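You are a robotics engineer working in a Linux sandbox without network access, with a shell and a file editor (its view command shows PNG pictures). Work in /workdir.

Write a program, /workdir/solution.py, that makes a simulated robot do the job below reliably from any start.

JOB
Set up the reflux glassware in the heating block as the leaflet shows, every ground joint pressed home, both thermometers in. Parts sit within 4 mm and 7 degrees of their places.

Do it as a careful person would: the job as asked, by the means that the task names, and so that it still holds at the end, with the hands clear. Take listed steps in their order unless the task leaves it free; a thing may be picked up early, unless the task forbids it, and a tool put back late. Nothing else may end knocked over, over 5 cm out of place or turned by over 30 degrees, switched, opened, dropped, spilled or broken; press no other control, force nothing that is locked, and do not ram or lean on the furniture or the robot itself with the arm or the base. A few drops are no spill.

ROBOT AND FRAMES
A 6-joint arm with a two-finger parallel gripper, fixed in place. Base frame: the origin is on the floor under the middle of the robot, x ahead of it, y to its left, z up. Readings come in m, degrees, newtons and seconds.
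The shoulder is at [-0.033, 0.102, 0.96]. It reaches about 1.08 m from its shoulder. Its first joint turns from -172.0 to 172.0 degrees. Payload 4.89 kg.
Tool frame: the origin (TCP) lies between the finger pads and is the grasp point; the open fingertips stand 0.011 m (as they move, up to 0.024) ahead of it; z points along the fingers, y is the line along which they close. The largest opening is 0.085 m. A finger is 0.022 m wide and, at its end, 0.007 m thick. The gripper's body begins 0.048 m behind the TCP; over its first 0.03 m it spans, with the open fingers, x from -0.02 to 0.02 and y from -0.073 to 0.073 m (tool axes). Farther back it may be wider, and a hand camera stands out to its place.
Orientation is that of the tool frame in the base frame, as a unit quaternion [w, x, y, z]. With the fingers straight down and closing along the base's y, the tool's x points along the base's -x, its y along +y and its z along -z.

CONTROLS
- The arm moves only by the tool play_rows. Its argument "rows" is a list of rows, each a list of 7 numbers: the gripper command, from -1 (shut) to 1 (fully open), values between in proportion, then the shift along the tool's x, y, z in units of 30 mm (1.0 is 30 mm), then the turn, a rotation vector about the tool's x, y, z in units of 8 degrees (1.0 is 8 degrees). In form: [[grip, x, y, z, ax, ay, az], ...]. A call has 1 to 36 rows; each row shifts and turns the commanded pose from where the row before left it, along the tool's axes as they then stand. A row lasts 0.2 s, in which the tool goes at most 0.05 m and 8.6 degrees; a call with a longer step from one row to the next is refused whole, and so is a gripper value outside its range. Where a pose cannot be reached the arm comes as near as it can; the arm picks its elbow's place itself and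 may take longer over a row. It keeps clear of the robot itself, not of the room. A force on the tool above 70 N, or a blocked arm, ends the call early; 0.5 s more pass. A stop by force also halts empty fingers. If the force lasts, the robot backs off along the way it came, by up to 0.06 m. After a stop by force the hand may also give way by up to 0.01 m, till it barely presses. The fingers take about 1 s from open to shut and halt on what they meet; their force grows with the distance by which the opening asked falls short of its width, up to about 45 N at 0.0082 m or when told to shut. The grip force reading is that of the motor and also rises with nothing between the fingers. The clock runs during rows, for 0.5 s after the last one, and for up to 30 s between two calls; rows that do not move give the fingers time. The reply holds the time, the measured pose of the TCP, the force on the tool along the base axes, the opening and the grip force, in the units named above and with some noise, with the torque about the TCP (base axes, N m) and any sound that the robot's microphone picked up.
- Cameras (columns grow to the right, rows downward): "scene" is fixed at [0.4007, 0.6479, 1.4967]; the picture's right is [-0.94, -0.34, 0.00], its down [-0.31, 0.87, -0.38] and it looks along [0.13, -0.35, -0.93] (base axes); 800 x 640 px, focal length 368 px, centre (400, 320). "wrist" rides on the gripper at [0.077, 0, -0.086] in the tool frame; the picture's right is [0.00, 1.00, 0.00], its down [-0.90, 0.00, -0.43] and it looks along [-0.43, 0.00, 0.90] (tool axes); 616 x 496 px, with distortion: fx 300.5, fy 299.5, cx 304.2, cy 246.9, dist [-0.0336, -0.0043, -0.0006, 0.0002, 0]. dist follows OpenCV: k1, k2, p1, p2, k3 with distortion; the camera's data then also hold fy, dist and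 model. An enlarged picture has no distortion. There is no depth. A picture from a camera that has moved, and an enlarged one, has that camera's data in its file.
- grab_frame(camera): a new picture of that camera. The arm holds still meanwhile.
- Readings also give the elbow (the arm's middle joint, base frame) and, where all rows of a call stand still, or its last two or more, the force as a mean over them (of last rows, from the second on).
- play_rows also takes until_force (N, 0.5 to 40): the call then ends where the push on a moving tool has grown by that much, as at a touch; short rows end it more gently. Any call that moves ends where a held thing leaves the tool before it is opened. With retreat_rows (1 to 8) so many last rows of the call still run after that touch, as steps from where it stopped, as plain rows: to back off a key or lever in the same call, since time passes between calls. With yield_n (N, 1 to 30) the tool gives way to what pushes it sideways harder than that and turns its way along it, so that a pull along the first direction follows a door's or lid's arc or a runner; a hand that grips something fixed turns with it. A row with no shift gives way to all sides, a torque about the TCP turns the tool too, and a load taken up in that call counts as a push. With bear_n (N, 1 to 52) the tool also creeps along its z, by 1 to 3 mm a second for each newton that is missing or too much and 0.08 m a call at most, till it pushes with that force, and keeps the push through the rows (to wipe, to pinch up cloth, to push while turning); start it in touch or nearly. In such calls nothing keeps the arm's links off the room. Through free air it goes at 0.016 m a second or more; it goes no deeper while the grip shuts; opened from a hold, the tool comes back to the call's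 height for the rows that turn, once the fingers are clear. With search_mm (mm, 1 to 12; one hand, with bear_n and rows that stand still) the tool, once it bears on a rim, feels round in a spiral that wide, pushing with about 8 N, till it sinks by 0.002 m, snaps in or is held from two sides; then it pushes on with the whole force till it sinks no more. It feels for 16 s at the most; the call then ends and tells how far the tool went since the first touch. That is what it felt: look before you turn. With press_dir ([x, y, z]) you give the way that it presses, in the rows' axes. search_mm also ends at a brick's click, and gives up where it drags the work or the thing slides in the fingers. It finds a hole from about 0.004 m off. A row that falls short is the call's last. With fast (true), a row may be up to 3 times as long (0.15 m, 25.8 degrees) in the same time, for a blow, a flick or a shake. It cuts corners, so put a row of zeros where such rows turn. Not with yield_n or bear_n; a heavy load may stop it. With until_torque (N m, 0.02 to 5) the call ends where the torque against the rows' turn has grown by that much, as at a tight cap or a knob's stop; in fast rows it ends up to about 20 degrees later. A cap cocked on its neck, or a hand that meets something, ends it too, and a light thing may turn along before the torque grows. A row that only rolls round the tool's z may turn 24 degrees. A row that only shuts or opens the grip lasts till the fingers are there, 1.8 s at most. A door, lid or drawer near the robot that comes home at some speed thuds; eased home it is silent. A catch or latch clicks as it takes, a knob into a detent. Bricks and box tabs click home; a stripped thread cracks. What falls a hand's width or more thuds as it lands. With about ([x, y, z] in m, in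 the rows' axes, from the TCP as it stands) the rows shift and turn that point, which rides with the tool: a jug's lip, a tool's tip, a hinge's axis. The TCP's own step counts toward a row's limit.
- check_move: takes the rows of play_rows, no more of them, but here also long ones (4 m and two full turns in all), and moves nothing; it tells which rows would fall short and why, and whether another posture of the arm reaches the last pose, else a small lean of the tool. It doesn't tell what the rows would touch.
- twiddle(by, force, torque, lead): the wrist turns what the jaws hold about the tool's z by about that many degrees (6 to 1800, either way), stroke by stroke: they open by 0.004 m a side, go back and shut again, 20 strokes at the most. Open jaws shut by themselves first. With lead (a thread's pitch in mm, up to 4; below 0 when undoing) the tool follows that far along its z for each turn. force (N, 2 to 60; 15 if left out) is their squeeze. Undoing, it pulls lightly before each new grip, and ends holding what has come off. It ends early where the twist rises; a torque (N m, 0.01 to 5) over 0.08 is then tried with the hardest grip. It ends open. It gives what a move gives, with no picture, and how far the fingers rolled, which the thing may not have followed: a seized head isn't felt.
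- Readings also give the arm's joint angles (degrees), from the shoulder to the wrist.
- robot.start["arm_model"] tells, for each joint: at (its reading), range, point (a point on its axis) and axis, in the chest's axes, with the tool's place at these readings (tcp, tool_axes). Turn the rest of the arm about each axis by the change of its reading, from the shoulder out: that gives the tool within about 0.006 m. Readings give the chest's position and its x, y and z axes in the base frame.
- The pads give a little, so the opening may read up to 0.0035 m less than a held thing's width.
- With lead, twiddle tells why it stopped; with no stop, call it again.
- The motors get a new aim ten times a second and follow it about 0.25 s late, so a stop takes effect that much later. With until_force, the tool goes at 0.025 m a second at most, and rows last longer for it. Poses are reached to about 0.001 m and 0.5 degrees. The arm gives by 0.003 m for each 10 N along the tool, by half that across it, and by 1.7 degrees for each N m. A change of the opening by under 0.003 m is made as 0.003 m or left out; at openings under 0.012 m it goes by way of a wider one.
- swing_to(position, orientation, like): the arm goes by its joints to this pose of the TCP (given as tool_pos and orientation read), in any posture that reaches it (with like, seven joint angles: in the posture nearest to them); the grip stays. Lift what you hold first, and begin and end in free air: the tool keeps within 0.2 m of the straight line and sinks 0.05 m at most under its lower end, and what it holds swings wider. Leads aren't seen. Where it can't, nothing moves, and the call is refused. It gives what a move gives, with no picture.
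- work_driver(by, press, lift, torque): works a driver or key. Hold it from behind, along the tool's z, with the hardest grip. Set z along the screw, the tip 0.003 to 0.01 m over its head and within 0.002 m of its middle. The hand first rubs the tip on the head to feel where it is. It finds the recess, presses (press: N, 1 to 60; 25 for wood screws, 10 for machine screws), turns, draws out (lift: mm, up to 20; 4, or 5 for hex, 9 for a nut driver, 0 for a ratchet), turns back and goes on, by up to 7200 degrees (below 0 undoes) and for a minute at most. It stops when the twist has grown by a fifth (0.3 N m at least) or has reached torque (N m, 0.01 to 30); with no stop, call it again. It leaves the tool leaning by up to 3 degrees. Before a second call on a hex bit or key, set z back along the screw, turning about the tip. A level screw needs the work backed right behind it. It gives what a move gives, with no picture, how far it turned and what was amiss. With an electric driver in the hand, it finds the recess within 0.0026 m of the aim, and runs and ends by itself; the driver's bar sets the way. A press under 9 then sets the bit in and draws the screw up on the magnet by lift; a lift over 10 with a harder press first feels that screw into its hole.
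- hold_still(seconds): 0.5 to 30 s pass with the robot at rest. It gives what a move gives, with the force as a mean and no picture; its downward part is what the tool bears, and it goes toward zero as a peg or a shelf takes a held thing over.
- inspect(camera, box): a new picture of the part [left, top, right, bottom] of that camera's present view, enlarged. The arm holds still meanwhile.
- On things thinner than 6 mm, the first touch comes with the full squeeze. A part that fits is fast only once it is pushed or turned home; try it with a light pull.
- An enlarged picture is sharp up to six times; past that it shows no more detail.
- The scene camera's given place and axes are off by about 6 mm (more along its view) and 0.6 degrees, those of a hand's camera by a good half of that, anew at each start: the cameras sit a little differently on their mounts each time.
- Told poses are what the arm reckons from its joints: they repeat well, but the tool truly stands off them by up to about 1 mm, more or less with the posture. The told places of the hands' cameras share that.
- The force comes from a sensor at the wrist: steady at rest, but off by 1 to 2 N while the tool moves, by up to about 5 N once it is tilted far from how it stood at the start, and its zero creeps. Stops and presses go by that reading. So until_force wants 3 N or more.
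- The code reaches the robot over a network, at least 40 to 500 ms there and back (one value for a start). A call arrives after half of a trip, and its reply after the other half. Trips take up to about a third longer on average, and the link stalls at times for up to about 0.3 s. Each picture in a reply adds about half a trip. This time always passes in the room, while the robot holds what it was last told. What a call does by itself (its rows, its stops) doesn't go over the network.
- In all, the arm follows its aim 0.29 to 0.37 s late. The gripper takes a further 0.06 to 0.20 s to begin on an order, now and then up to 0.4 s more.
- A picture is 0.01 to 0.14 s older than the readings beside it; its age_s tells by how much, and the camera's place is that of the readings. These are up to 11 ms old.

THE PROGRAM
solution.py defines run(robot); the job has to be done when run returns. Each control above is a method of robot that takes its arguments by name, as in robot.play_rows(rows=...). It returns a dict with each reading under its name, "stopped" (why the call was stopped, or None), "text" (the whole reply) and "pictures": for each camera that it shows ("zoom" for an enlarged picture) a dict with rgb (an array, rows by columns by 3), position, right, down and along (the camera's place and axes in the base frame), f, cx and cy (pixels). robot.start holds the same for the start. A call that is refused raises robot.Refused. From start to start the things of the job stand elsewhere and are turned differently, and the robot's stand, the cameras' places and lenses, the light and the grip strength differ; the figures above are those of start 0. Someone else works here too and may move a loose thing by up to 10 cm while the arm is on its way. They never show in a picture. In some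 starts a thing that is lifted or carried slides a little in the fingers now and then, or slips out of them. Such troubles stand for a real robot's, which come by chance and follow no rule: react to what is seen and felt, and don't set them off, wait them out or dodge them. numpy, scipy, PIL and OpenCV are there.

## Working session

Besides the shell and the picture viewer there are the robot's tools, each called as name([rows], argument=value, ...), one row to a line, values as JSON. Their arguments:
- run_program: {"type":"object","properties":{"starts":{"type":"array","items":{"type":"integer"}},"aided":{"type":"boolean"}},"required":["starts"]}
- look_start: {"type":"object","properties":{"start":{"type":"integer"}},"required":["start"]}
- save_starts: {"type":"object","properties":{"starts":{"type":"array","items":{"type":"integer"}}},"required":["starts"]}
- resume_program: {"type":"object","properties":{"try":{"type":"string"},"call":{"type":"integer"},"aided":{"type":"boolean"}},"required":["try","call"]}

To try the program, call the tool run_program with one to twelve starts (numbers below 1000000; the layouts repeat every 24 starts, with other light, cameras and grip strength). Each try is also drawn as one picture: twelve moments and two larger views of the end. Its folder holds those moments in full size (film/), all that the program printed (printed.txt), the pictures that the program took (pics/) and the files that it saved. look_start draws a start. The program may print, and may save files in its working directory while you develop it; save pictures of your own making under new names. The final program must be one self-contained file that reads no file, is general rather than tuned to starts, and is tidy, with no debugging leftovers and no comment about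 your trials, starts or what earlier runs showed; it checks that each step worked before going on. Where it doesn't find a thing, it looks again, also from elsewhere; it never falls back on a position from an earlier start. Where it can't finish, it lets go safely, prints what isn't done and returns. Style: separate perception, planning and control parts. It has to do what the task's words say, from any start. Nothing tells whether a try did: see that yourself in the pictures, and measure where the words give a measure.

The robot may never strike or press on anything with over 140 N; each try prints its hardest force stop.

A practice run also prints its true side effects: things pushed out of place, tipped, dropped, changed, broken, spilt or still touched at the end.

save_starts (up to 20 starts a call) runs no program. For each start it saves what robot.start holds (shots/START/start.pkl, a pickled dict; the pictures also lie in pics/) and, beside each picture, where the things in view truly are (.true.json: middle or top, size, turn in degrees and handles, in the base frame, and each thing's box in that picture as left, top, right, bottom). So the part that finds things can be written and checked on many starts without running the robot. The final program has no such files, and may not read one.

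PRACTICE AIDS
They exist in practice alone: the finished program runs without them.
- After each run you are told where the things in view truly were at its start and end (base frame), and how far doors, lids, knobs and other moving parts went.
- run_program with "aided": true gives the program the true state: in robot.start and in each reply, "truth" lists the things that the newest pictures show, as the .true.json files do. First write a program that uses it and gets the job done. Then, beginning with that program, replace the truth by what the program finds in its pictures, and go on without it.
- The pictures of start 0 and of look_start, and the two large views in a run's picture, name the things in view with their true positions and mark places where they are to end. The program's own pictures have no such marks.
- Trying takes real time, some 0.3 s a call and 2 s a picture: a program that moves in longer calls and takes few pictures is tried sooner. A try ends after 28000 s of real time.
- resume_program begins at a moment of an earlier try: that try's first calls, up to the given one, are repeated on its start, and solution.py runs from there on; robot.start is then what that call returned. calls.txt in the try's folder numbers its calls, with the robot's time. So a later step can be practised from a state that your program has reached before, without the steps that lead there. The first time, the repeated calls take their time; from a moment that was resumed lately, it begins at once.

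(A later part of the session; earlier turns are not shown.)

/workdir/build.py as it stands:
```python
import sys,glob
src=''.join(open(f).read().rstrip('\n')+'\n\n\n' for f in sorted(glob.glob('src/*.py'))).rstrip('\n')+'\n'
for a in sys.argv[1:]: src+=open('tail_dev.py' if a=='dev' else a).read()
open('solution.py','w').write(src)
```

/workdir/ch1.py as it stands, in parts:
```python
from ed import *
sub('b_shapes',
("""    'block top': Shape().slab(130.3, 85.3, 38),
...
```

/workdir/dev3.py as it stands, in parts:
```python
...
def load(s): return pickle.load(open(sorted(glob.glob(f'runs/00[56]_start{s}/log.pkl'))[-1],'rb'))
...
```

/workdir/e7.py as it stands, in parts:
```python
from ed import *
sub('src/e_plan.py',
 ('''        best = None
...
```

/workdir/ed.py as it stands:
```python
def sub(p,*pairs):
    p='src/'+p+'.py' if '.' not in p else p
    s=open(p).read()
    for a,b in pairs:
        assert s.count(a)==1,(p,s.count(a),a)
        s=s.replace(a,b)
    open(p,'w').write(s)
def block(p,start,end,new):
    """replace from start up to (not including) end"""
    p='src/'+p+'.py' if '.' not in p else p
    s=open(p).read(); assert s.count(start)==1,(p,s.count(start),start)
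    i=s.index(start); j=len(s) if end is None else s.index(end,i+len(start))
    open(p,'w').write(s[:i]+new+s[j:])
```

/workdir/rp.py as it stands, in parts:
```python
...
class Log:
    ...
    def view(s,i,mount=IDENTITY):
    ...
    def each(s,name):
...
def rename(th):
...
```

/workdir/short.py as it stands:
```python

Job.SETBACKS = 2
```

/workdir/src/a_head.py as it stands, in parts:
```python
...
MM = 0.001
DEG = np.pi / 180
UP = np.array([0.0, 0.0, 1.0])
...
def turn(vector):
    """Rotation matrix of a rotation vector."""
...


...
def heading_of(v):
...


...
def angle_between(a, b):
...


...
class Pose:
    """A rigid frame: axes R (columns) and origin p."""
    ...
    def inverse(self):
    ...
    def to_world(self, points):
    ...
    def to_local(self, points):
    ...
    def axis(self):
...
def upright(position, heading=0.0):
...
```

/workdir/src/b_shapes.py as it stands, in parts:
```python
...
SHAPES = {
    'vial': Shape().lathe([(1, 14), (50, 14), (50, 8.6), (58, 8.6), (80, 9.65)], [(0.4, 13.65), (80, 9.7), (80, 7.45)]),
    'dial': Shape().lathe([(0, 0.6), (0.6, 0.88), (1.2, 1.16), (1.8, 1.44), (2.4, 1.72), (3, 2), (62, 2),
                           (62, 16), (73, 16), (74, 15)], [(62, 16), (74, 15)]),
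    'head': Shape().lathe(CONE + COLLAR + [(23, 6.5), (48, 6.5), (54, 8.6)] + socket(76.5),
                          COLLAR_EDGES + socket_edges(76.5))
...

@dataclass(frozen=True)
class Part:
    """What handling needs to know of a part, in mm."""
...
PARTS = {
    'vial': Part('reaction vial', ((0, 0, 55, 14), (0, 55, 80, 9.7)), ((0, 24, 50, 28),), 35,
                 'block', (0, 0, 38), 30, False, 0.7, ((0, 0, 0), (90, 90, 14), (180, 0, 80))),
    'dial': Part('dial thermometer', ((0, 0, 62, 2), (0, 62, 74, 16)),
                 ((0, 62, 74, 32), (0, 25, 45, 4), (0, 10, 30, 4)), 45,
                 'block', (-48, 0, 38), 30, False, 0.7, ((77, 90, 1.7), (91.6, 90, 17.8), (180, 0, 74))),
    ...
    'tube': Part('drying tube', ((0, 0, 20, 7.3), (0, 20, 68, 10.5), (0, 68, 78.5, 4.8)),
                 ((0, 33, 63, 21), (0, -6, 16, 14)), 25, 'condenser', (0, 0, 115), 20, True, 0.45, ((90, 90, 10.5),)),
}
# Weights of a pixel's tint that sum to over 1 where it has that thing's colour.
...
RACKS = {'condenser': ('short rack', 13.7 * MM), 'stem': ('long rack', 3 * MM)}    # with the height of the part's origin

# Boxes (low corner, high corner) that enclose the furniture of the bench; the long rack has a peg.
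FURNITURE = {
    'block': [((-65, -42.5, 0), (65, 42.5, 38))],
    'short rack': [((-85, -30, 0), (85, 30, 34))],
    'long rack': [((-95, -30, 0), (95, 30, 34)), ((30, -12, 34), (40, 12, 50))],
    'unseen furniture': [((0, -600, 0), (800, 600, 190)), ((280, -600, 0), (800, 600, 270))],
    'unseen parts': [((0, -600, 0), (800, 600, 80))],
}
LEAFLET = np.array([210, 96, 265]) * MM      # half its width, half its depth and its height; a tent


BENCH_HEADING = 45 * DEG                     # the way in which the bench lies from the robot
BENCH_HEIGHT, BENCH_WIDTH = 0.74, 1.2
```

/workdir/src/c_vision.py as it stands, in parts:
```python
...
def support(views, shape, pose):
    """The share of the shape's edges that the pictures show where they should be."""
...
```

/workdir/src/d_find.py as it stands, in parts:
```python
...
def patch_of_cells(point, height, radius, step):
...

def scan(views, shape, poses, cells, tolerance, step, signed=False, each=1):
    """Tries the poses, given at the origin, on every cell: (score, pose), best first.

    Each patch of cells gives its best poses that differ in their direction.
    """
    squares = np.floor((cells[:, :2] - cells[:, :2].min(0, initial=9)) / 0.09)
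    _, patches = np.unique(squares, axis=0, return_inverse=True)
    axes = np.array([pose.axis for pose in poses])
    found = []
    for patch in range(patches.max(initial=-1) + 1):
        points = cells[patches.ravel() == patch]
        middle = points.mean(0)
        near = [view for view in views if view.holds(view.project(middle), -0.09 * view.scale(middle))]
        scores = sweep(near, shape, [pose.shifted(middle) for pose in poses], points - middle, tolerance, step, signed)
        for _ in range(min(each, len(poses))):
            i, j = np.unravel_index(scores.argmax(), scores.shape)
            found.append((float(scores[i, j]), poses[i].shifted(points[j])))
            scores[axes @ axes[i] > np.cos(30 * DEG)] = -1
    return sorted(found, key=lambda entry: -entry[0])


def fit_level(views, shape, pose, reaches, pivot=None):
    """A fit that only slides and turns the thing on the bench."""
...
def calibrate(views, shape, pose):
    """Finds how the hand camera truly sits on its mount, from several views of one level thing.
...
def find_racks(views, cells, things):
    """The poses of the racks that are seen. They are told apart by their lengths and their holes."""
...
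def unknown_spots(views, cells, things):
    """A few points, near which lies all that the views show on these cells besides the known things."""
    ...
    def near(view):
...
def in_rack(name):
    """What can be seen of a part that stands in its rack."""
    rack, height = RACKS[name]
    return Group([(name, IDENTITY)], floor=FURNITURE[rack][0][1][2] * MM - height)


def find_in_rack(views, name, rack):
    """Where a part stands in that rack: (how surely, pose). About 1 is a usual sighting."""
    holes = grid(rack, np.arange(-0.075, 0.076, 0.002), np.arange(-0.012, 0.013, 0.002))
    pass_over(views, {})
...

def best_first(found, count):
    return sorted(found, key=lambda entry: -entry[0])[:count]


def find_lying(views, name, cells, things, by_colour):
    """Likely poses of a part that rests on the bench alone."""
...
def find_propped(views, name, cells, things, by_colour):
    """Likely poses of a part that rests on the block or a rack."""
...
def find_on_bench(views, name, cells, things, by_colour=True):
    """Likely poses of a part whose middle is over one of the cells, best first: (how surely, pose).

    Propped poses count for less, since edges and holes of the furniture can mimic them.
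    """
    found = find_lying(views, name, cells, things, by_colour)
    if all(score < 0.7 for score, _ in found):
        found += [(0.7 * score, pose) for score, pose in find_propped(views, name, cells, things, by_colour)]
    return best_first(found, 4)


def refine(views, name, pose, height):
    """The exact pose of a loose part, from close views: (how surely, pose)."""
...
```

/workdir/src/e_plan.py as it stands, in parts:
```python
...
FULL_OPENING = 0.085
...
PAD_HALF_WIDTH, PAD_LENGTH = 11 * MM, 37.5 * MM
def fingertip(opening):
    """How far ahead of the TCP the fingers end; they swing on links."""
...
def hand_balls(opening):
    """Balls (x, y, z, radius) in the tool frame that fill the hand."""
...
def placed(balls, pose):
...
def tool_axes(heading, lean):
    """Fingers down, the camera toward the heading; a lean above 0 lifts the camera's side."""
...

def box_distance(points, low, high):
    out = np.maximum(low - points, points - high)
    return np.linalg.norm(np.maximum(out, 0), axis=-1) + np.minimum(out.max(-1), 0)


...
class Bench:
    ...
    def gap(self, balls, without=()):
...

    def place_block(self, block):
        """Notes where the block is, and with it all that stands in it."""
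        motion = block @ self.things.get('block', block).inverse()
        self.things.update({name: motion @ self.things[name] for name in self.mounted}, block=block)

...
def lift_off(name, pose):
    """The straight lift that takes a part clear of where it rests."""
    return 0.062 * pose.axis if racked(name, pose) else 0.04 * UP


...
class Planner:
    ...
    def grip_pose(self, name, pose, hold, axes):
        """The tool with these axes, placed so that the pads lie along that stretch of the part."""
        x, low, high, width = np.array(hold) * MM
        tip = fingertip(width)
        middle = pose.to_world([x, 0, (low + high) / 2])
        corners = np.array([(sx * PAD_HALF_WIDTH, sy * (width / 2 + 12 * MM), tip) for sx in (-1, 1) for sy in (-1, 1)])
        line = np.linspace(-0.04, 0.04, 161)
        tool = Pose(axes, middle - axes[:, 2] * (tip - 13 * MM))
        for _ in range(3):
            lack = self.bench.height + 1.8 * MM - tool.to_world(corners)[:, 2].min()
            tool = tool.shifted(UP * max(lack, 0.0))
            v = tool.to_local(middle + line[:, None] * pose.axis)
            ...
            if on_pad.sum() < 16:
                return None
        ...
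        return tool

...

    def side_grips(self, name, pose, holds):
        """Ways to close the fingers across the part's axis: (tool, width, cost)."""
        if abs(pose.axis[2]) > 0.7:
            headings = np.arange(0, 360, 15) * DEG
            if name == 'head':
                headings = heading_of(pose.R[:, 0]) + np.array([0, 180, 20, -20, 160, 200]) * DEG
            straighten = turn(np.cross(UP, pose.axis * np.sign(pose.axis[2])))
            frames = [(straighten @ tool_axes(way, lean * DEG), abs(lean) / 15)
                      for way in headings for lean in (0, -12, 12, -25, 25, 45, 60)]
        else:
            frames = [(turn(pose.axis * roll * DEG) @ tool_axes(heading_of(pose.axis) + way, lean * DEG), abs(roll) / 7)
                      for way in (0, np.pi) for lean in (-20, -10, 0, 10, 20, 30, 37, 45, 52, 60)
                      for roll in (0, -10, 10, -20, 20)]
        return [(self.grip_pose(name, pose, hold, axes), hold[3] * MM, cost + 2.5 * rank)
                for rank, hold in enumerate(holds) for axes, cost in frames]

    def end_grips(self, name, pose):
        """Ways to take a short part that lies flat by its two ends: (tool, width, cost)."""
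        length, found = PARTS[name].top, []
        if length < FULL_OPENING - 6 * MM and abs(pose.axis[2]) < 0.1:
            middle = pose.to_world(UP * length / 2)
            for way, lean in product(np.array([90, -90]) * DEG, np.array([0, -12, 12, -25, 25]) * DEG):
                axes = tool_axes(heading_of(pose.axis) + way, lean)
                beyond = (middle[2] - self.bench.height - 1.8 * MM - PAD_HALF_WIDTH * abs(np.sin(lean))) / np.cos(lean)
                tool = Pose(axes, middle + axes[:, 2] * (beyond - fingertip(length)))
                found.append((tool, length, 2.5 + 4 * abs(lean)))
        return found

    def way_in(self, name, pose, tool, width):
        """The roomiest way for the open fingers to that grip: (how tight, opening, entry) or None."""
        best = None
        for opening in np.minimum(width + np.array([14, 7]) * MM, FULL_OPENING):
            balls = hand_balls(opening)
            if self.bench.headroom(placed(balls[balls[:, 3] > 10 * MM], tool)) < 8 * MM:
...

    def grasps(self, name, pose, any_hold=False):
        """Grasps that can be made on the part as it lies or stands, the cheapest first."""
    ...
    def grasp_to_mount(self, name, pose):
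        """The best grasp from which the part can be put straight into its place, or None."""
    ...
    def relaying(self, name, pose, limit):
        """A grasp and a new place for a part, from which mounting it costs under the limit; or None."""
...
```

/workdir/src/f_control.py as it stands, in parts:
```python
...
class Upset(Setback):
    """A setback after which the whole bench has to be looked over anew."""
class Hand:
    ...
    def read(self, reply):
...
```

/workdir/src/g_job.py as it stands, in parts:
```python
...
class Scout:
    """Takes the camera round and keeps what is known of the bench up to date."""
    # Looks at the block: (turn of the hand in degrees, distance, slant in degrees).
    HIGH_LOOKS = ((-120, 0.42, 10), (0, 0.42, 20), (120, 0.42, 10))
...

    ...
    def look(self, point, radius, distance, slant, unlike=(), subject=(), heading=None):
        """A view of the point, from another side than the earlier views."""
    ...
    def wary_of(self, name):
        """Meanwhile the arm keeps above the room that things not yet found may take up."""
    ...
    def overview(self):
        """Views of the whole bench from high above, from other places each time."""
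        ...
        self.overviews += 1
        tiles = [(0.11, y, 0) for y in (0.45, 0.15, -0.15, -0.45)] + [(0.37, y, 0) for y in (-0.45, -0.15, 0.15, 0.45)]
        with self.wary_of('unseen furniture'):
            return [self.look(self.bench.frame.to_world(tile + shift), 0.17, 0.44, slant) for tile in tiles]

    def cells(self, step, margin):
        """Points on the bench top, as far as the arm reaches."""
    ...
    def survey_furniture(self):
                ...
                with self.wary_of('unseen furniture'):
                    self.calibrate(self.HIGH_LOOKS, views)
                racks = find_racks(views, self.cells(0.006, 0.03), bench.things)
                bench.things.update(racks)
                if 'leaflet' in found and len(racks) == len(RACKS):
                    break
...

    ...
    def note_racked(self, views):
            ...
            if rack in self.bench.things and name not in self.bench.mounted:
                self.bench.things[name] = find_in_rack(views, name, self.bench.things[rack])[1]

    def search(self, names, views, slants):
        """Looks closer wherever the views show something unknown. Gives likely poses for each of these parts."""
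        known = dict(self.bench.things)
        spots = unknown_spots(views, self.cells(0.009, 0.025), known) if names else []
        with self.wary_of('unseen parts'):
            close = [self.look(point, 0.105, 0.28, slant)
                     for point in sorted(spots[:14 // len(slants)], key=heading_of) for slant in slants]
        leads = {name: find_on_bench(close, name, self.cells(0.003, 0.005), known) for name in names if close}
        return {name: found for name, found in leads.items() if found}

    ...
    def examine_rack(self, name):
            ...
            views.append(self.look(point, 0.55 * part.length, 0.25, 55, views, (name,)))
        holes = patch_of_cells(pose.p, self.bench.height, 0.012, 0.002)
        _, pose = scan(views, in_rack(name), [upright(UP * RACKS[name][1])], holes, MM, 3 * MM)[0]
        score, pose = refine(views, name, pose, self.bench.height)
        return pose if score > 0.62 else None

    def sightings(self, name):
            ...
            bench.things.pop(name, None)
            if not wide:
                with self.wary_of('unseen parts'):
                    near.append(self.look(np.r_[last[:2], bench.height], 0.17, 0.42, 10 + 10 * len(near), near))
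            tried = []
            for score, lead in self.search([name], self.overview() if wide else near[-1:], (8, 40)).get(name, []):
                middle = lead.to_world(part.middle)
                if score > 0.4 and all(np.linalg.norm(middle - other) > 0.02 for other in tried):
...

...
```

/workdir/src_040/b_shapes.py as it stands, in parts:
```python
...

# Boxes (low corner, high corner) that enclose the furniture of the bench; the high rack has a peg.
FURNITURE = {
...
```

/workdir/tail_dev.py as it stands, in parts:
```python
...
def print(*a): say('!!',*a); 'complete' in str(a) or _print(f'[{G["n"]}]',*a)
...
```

```bash
cd /workdir && cat > ch5.py <<'EOF'
from ed import *
sub('d_find',
("""    Propped poses count for less, since edges and holes of the furniture can mimic them.
""","""    Propped poses count for less, since the furniture's own edges and holes lend them some support.
"""),
("""        found += [(0.7 * score, pose) for score, pose in find_propped(views, name, cells, things, by_colour)]
""","""        found += [(score - 0.2 / PARTS[name].clear, pose)
                  for score, pose in find_propped(views, name, cells, things, by_colour)]
"""),
("""    return sorted(found, key=lambda entry: -entry[0])


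def fit_level""","""    return best_first(found)


def fit_level"""),
("""def best_first(found, count):
    return sorted(found, key=lambda entry: -entry[0])[:count]


""",""),
("def scan(views,","""def best_first(found, count=None):
    return sorted(found, key=lambda entry: -entry[0])[:count]


def scan(views,"""))
sub('b_shapes',("""                 ((0, 33, 63, 21), (0, -6, 16, 14)), 25, 'condenser', (0, 0, 115), 20, True, 0.45, ((90, 90, 10.5),)),
""","""                 ((0, 33, 63, 21), (0, -6, 16, 14), (0, 72, 94, 9.6)), 25,
                 'condenser', (0, 0, 115), 20, True, 0.45, ((90, 90, 10.5),)),
"""),("the high rack","the long rack") if 'the high rack' in open('src/b_shapes.py').read() else ("the long rack has","the long rack has"))
# distance helpers move next to the shapes
s=open('src/e_plan.py').read()
i=s.index('def box_distance'); j=s.index('@dataclass\nclass Bench')
helpers=s[i:j]; open('src/e_plan.py','w').write(s[:i]+s[j:])
b=open('src/b_shapes.py').read().replace("LEAFLET = np.array([210, 96, 265]) * MM      # half its width, half its depth and its height; a tent\n\n\n","LEAFLET = np.array([210, 96, 265]) * MM      # half its width, half its depth and its height; a tent\n")
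open('src/b_shapes.py','w').write(b.rstrip('\n')+'\n\n\n'+helpers.rstrip('\n')+'\n')
sub('e_plan',
("""    def place_block(self, block):
""",'''    def floor(self, points):
        """The height of the bench, the block or a rack under each point."""
        heights = np.full(len(points), self.height)
        for name in set(self.things) & set(FURNITURE):
            corner = np.array(FURNITURE[name][0][1]) * MM
            heights += corner[2] * (np.abs(self.things[name].to_local(points)) < corner)[:, :2].all(1)
        return heights

    def place_block(self, block):
'''),
("""            lack = self.bench.height + 1.8 * MM - tool.to_world(corners)[:, 2].min()
""","""            tips = tool.to_world(corners)
            lack = (self.bench.floor(tips) + 1.8 * MM - tips[:, 2]).max()
"""),
("    return 0.062 * pose.axis if racked","    return 0.052 * pose.axis if racked"))
block('e_plan','    def side_grips','    def way_in','''    def side_grips(self, name, pose, holds):
        """Ways to close the fingers across the part's axis: (tool, width, cost)."""
        frames = []
        if abs(pose.axis[2]) > 0.5:
            headings = np.arange(0, 360, 15) * DEG
            if name == 'head':
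                headings = heading_of(pose.R[:, 0]) + np.array([0, 180, 20, -20, 160, 200]) * DEG
            straighten = turn(np.cross(UP, pose.axis * np.sign(pose.axis[2])))
            frames += [(straighten @ tool_axes(way, lean * DEG), abs(lean) / 15)
                       for way in headings for lean in (0, -12, 12, -25, 25, 45, 60)]
        if abs(pose.axis[2]) < 0.95:
            frames += [(turn(pose.axis * roll * DEG) @ tool_axes(heading_of(pose.axis) + way, lean * DEG), abs(roll) / 7)
                       for way in (0, np.pi) for lean in (-30, -20, -10, 0, 10, 20, 30, 37, 45, 52, 60)
                       for roll in (0, -10, 10, -20, 20)]
        return [(self.grip_pose(name, pose, hold, axes), hold[3] * MM, cost + 2.5 * rank)
                for rank, hold in enumerate(holds) for axes, cost in frames]

    def end_grips(self, name, pose):
        """Ways to take a short part that lies flat by its two ends: (tool, width, cost)."""
        length, found = PARTS[name].top, []
        if length < FULL_OPENING - 6 * MM and abs(pose.axis[2]) < 0.1:
            middle = pose.to_world(UP * length / 2)
            height = middle[2] - self.bench.floor(middle[None])[0] - 1.8 * MM
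            for way, lean, aside in product((90, -90), np.array([0, -12, 12, -25, 25]) * DEG, (0, -4, 4, -7, 7, -9, 9)):
                axes = tool_axes(heading_of(pose.axis) + way * DEG, lean)
                centre = aside * MM * axes[:, 0]
                beyond = (height + centre[2] - PAD_HALF_WIDTH * abs(np.sin(lean))) / np.cos(lean)
                tool = Pose(axes, middle + centre + axes[:, 2] * (beyond - fingertip(length)))
                if beyond > 2 * MM:
                    found.append((tool, length, 2.5 + 4 * abs(lean) + (aside / 6) ** 2))
        return found

''')
EOF
python ch5.py; cat > e26.py <<'EOF'
exec(open('rp.py').read())
def planner(run,name):
    L=Log(run); P=L.planner(name); P.bench.things=rename(P.bench.things)
    aa,_,_=next(L.each('find_racks')); mount=[r for a,k,r in L.each('calibrate')][1][0]
    vs=[L.view(v.index,mount) for v in aa[0]]; RK=find_racks(vs,aa[1],aa[2])
    P.bench.things.update({n:fit_level(vs,SHAPES[n],upright([*p.p[:2],P.bench.height],heading_of(p.R[:,0])),(3,2,1.5)) for n,p in RK.items()})
    return L,P
def show(P,name,g):
    body=placed(hand_balls(g.opening),g.tool)
    return f'cost {g.cost:.1f} w {g.width/MM:.0f} open {(g.opening-g.width)/MM:.0f} tool z {g.tool.axis} x {g.tool.R[:,0]} lean {angle_between(g.part.axis,[0,0,-1])/DEG:.0f} gap {P.bench.gap(body,(name,))/MM:.1f} tcp in part {g.part.inverse().p/MM} entry {g.entry/MM}'
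if __name__=='__main__':
    L,P=planner('040_start44','dial')
    pose=Pose(*pickle.load(open('dial44.pkl','rb'))); P.bench.things['dial']=pose
    t=time.time(); G=P.grasps('dial',pose,True); print(len(G),time.time()-t)
    for g in G[:12]: print(show(P,'dial',g))
    r=P.grasp_to_mount('dial',pose); print('mount',r and (r[0],show(P,'dial',r[1])))
    r=P.relaying('dial',pose,6); print('relay',r and show(P,'dial',r[0]))
    L,P=planner('040_start22','tube'); pose=[r for a,k,r in L.each('refine')][-1][1]
    t=time.time(); G=P.grasps('tube',pose,True); print(len(G),time.time()-t)
    for g in G[:14]: print(show(P,'tube',g))
    r=P.relaying('tube',pose,6); print('relay',r and show(P,'tube',r[0]))
EOF
python e26.py
```

```text
24 13.628924131393433
cost 3.6 w 32 open 14 tool z [ 0.04 -0.21 -0.98] x [-0.39 -0.9   0.18] lean 54 gap 2.1 tcp in part [-12.39  -1.58  76.96] entry [-1.66  8.51 39.05]
cost 4.2 w 32 open 14 tool z [-0.03 -0.37 -0.93] x [ 0.39  0.85 -0.35] lean 64 gap 2.7 tcp in part [-14.93  -1.76  75.03] entry [ 0.  0. 35.]
cost 5.0 w 32 open 14 tool z [ 0.12 -0.15 -0.98] x [-0.33 -0.94  0.1 ] lean 49 gap 2.3 tcp in part [-12.43  -1.96  76.95] entry [-4.77  5.92 39.27]
cost 5.0 w 32 open 14 tool z [ 0.22 -0.09 -0.97] x [-0.26 -0.96  0.03] lean 44 gap 3.0 tcp in part [-13.7   -2.62  77.04] entry [-8.91  3.65 38.82]
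cost 5.1 w 32 open 14 tool z [ 0.17 -0.26 -0.95] x [-0.3  -0.93  0.2 ] lean 54 gap 3.0 tcp in part [-16.07  -3.05  76.15] entry [-6.94 10.29 38.03]
cost 5.1 w 32 open 14 tool z [ 0.17 -0.26 -0.95] x [ 0.3   0.93 -0.2 ] lean 54 gap 3.0 tcp in part [-16.07  -3.05  76.15] entry [-6.94 10.29 38.03]
cost 5.6 w 32 open 14 tool z [ 0.12 -0.42 -0.9 ] x [-0.32 -0.87  0.36] lean 64 gap 3.0 tcp in part [-17.88  -3.39  74.76] entry [-4.76 16.62 36.07]
cost 5.6 w 32 open 14 tool z [ 0.12 -0.42 -0.9 ] x [ 0.32  0.87 -0.36] lean 64 gap 3.0 tcp in part [-17.88  -3.39  74.76] entry [-4.76 16.62 36.07]
cost 6.2 w 32 open 14 tool z [ 0.29 -0.19 -0.94] x [-0.15 -0.98  0.15] lean 49 gap 2.6 tcp in part [-17.41  -3.81  76.13] entry [-11.78   7.45  37.49]
cost 6.9 w 4 open 14 tool z [ 0.  0. -1.] x [0.49 0.87 0.  ] lean 44 gap 4.3 tcp in part [-7.94 -0.05 28.15] entry [ 0.  0. 35.]
cost 6.9 w 4 open 14 tool z [ 0.04 -0.21 -0.98] x [ 0.39  0.9  -0.18] lean 54 gap 12.7 tcp in part [-11.93  -1.68  28.82] entry [-1.66  8.51 39.05]
cost 7.5 w 4 open 14 tool z [ 0.11 -0.05 -0.99] x [ 0.38  0.92 -0.01] lean 44 gap 6.5 tcp in part [-8.99 -1.44 29.36] entry [-4.37  2.12 39.7 ]
mount (4.693327202746321, 'cost 3.6 w 32 open 14 tool z [ 0.04 -0.21 -0.98] x [-0.39 -0.9   0.18] lean 54 gap 2.1 tcp in part [-12.39  -1.58  76.96] entry [-1.66  8.51 39.05]')
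relay cost 3.6 w 32 open 14 tool z [ 0.04 -0.21 -0.98] x [-0.39 -0.9   0.18] lean 54 gap 2.1 tcp in part [-12.39  -1.58  76.96] entry [-1.66  8.51 39.05]
43 3.632674217224121
cost 6.6 w 10 open 7 tool z [ 0.  0. -1.] x [ 0.79 -0.62  0.  ] lean 90 gap 6.0 tcp in part [ 0.   15.84 83.  ] entry [-0. -0. 40.]
cost 6.6 w 10 open 7 tool z [ 0.  0. -1.] x [-0.79  0.62  0.  ] lean 90 gap 6.0 tcp in part [ 0.   15.84 83.  ] entry [-0. -0. 40.]
cost 6.6 w 10 open 7 tool z [-0.14  0.11 -0.98] x [-0.77  0.61  0.17] lean 80 gap 6.3 tcp in part [ 0.   17.37 85.99] entry [ 5.46 -4.29 39.39]
cost 6.9 w 10 open 7 tool z [ 0.14 -0.11 -0.98] x [ 0.77 -0.61  0.17] lean 100 gap 5.1 tcp in part [ 0.   17.37 80.01] entry [ 0.  0. 35.]
cost 6.9 w 10 open 7 tool z [ 0.14 -0.11 -0.98] x [-0.77  0.61 -0.17] lean 100 gap 5.1 tcp in part [ 0.   17.37 80.01] entry [ 0.  0. 35.]
cost 7.2 w 10 open 14 tool z [-0.14  0.11 -0.98] x [ 0.77 -0.61 -0.17] lean 80 gap 2.9 tcp in part [ 0.   17.37 85.99] entry [ 0.  0. 35.]
cost 7.4 w 78 open 7 tool z [-0. -0. -1.] x [-0.62 -0.79  0.  ] lean 90 gap 2.8 tcp in part [-9.    5.15 39.25] entry [ 0.  0. 40.]
cost 7.6 w 10 open 7 tool z [ 0.27 -0.21 -0.94] x [ 0.74 -0.58  0.34] lean 110 gap 4.1 tcp in part [ 0.   18.12 76.57] entry [ 0.  0. 35.]
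cost 7.6 w 10 open 7 tool z [ 0.27 -0.21 -0.94] x [-0.74  0.58 -0.34] lean 110 gap 4.1 tcp in part [ 0.   18.12 76.57] entry [ 0.  0. 35.]
cost 7.8 w 78 open 7 tool z [ 0.  0. -1.] x [0.62 0.79 0.  ] lean 90 gap 2.8 tcp in part [-9.    5.15 39.25] entry [-0. -0. 40.]
cost 8.2 w 78 open 7 tool z [ 0.13  0.16 -0.98] x [-0.6  -0.77 -0.21] lean 90 gap 3.0 tcp in part [-10.72   7.13  39.25] entry [-5.14 -6.54 39.13]
cost 8.3 w 10 open 7 tool z [ 0.11  0.14 -0.98] x [ 0.79 -0.62 -0.  ] lean 90 gap 6.3 tcp in part [-1.99 18.38 83.25] entry [-4.29 -5.46 39.39]
cost 8.3 w 10 open 7 tool z [ 0.11  0.14 -0.98] x [-0.79  0.62  0.  ] lean 90 gap 6.3 tcp in part [-1.99 18.38 83.25] entry [-4.29 -5.46 39.39]
cost 8.4 w 10 open 7 tool z [-0.03  0.24 -0.97] x [-0.79  0.58  0.17] lean 80 gap 6.6 tcp in part [-1.96 19.9  86.49] entry [ 1.24 -9.67 38.79]
relay cost 6.6 w 10 open 7 tool z [ 0.  0. -1.] x [ 0.79 -0.62  0.  ] lean 90 gap 6.0 tcp in part [ 0.   15.84 83.  ] entry [-0. -0. 40.]
```

```bash
cd /workdir && cat > ch6.py <<'EOF'
from ed import *
sub('g_job',
("""        tiles = [(0.11, y, 0) for y in (0.45, 0.15, -0.15, -0.45)] + [(0.37, y, 0) for y in (-0.45, -0.15, 0.15, 0.45)]
        with self.wary_of('unseen furniture'):
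            return [self.look(self.bench.frame.to_world(tile + shift), 0.17, 0.44, slant) for tile in tiles]
""","""        with self.wary_of('unseen furniture'):
            return [self.look(self.bench.frame.to_world(shift + [x, y, 0]), 0.17, 0.44, slant)
                    for x, row in self.TILES for y in row]
"""),
("""    # Looks at the block: (turn""","""    # Where the overview looks: rows across the bench, as (how far ahead, how far to the left).
    TILES = ((0.1, (0.45, 0.15, -0.15, -0.45)), (0.24, (-0.3, 0, 0.3)), (0.38, (0.45, 0.15, -0.15, -0.45)))
    # Looks at the block: (turn"""),
("""                    self.calibrate(self.HIGH_LOOKS, views)
                racks = find_racks(views, self.cells(0.006, 0.03), bench.things)
""","""                    self.calibrate(self.HIGH_LOOKS, views)
                    racks = find_racks(views, self.cells(0.006, 0.03), bench.things)
                    views += [self.look(pose.to_world(UP * 0.07), 0.14, 0.38, 25) for pose in racks.values()]
"""),
("""                self.bench.things[name] = find_in_rack(views, name, self.bench.things[rack])[1]
""","""                score, pose = find_in_rack(views, name, self.bench.things[rack])
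                if score > 0.45:
                    self.bench.things[name] = pose
"""),
('''    def search(self, names, views, slants):
        """Looks closer wherever the views show something unknown. Gives likely poses for each of these parts."""
        known = dict(self.bench.things)
        spots = unknown_spots(views, self.cells(0.009, 0.025), known) if names else []
        with self.wary_of('unseen parts'):
            close = [self.look(point, 0.105, 0.28, slant)
                     for point in sorted(spots[:14 // len(slants)], key=heading_of) for slant in slants]
''','''    def search(self, names, views, slants, also=()):
        """Looks closer wherever the views show something unknown, and also at these points.

        Gives likely poses for each of the parts.
        """
        known = dict(self.bench.things)
        spots = unknown_spots(views, self.cells(0.009, 0.025), known)[:14 // len(slants)] if names else []
        with self.wary_of('unseen parts'):
            close = [self.look(point, 0.105, 0.28, slant)
                     for point in sorted([*spots, *also], key=heading_of) for slant in slants]
'''),
("""            if not wide:
                with self.wary_of('unseen parts'):
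                    near.append(self.look(np.r_[last[:2], bench.height], 0.17, 0.42, 10 + 10 * len(near), near))
            tried = []
            for score, lead in self.search([name], self.overview() if wide else near[-1:], (8, 40)).get(name, []):
""","""            if wide:
                tops = [pose.to_world(UP * 0.04) for other, pose in bench.things.items() if other in FURNITURE]
                leads = self.search([name], self.overview(), (8, 40), tops)
            else:
                with self.wary_of('unseen parts'):
                    near.append(self.look(np.r_[last[:2], bench.height], 0.17, 0.42, 10 + 10 * len(near), near))
                leads = self.search([name], near[-1:], (8, 40))
            tried = []
            for score, lead in leads.get(name, []):
"""),
("""        holes = patch_of_cells(pose.p, self.bench.height, 0.012, 0.002)
        _, pose = scan(views, in_rack(name), [upright(UP * RACKS[name][1])], holes, MM, 3 * MM)[0]
        score, pose = refine(views, name, pose, self.bench.height)
""","""        rack, height = RACKS[name]
        holes = patch_of_cells(pose.p, self.bench.height, 0.012, 0.002)
        _, pose = scan(views, in_rack(name), [upright(UP * height)], holes, MM, 3 * MM)[0]
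        score, pose = refine(views, name, pose, self.bench.height)
        if score <= 0.62 and support(views, SHAPES[rack], self.bench.things[rack]) < 0.3:
            raise Upset('its rack is not where it was')
"""))
EOF
python ch6.py; python build.py dev short.py; awk 'length>120' src/*.py; grep -n "def racked" -A3 src/d_find.py
```

```text
RACKS = {'condenser': ('short rack', 13.7 * MM), 'stem': ('long rack', 3 * MM)}    # with the height of the part's origin
            frames += [(turn(pose.axis * roll * DEG) @ tool_axes(heading_of(pose.axis) + way, lean * DEG), abs(roll) / 7)
230:def racked(name, pose):
231-    return name in RACKS and pose.axis[2] > 0.9
232-
233-
```

```bash
cd /workdir && python - <<'EOF'
from ed import *
sub('d_find',("pose.axis[2] > 0.9\n","pose.axis[2] > 0.98\n"))
sub('b_shapes',("RACKS = {'condenser': ('short rack', 13.7 * MM), 'stem': ('long rack', 3 * MM)}    # with the height of the part's origin",
"# The rack in which a part stands, and the height of the part's origin there.\nRACKS = {'condenser': ('short rack', 13.7 * MM), 'stem': ('long rack', 3 * MM)}"))
sub('e_plan',("""            frames += [(turn(pose.axis * roll * DEG) @ tool_axes(heading_of(pose.axis) + way, lean * DEG), abs(roll) / 7)
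                       for way in (0, np.pi) for lean in (-30, -20, -10, 0, 10, 20, 30, 37, 45, 52, 60)
""","""            frames += [(turn(pose.axis * roll * DEG) @ tool_axes(way, lean * DEG), abs(roll) / 7)
                       for way in heading_of(pose.axis) + np.array([0, np.pi])
                       for lean in (-30, -20, -10, 0, 10, 20, 30, 37, 45, 52, 60)
"""))
EOF
python build.py dev short.py; awk 'length>120' src/*.py
```

```text
(no output)
```

run_program(starts=[44,46], aided=true)

```text
start 44: the program ran to its end; ended at 1342 s after 525 calls; force stops 0; side effects: none; picture: runs/041_start44/film.png
truly, at the start (base frame, m): heating block middle [0.617, 0.649, 0.759], turned 70.0 degrees; reaction vial middle [0.517, 0.444, 0.78], turned 110.0 degrees; stem thermometer middle [0.798, 0.383, 0.831], turned -48.0 degrees; dial thermometer middle [0.818, 0.434, 0.767], turned -107.0 degrees; two-necked head middle [0.629, 0.373, 0.749], turned -180.0 degrees; thermometer adapter middle [0.499, 0.866, 0.751], turned 51.0 degrees; air condenser middle [0.404, 0.841, 0.811], turned -50.0 degrees; drying tube middle [0.368, 0.738, 0.75], turned -154.0 degrees
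truly, at the end (base frame, m): heating block middle [0.617, 0.649, 0.759], turned 70.0 degrees; reaction vial middle [0.618, 0.649, 0.788], turned 175.0 degrees; stem thermometer middle [0.759, 0.448, 0.831], turned -41.0 degrees; dial thermometer middle [0.806, 0.462, 0.767], turned 138.0 degrees; two-necked head middle [0.629, 0.373, 0.749], turned -180.0 degrees; thermometer adapter middle [0.499, 0.866, 0.751], turned 51.0 degrees; air condenser middle [0.404, 0.841, 0.811], turned -50.0 degrees; drying tube middle [0.368, 0.738, 0.75], turned -154.0 degrees
[308] Setback with the dial thermometer: it was not found.
[523] Setback with the dial thermometer: it was not found.
[525] Not done: the dial thermometer is not mounted; the two-necked head is not mounted; the thermometer adapter is not mounted; the stem thermometer is not mounted; the air condenser is not mounted; the drying tube is not mounted.
[525] snaps 0 END mounted 1 clock 1342 cpu 617 rss 623

start 46: the program ran to its end; ended at 663 s after 269 calls; force stops 0; side effects: none; picture: runs/041_start46/film.png
truly, at the start (base frame, m): heating block middle [0.734, 0.435, 0.759], turned -126.0 degrees; reaction vial middle [0.617, 0.354, 0.78], turned -61.0 degrees; stem thermometer middle [0.873, 0.213, 0.831], turned -46.0 degrees; dial thermometer middle [0.649, 0.264, 0.757], turned 95.0 degrees; two-necked head middle [0.802, 0.166, 0.749], turned 46.0 degrees; thermometer adapter middle [0.51, 0.55, 0.751], turned 110.0 degrees; air condenser middle [0.554, 0.582, 0.811], turned -24.0 degrees; drying tube middle [0.583, 0.518, 0.75], turned -38.0 degrees; glassware stand middle [0.604, 0.559, 0.757], turned -24.0 degrees
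truly, at the end (base frame, m): heating block middle [0.734, 0.435, 0.759], turned -126.0 degrees; reaction vial middle [0.733, 0.435, 0.788], turned 22.0 degrees; stem thermometer middle [0.873, 0.213, 0.831], turned -46.0 degrees; dial thermometer middle [0.761, 0.473, 0.785], turned 137.0 degrees; two-necked head middle [0.721, 0.418, 0.849], turned -126.0 degrees; thermometer adapter middle [0.43, 0.566, 0.751], turned 75.0 degrees; air condenser middle [0.555, 0.584, 0.811], turned -25.0 degrees; drying tube middle [0.583, 0.518, 0.75], turned -38.0 degrees
[254] Setback with the thermometer adapter: the fingers met something on their way in.
[266] Setback with the thermometer adapter: it has been moved.
[269] Not done: the thermometer adapter is not mounted; the stem thermometer is not mounted; the air condenser is not mounted; the drying tube is not mounted.
[269] snaps 1 END mounted 3 clock 663 cpu 189 rss 427
```

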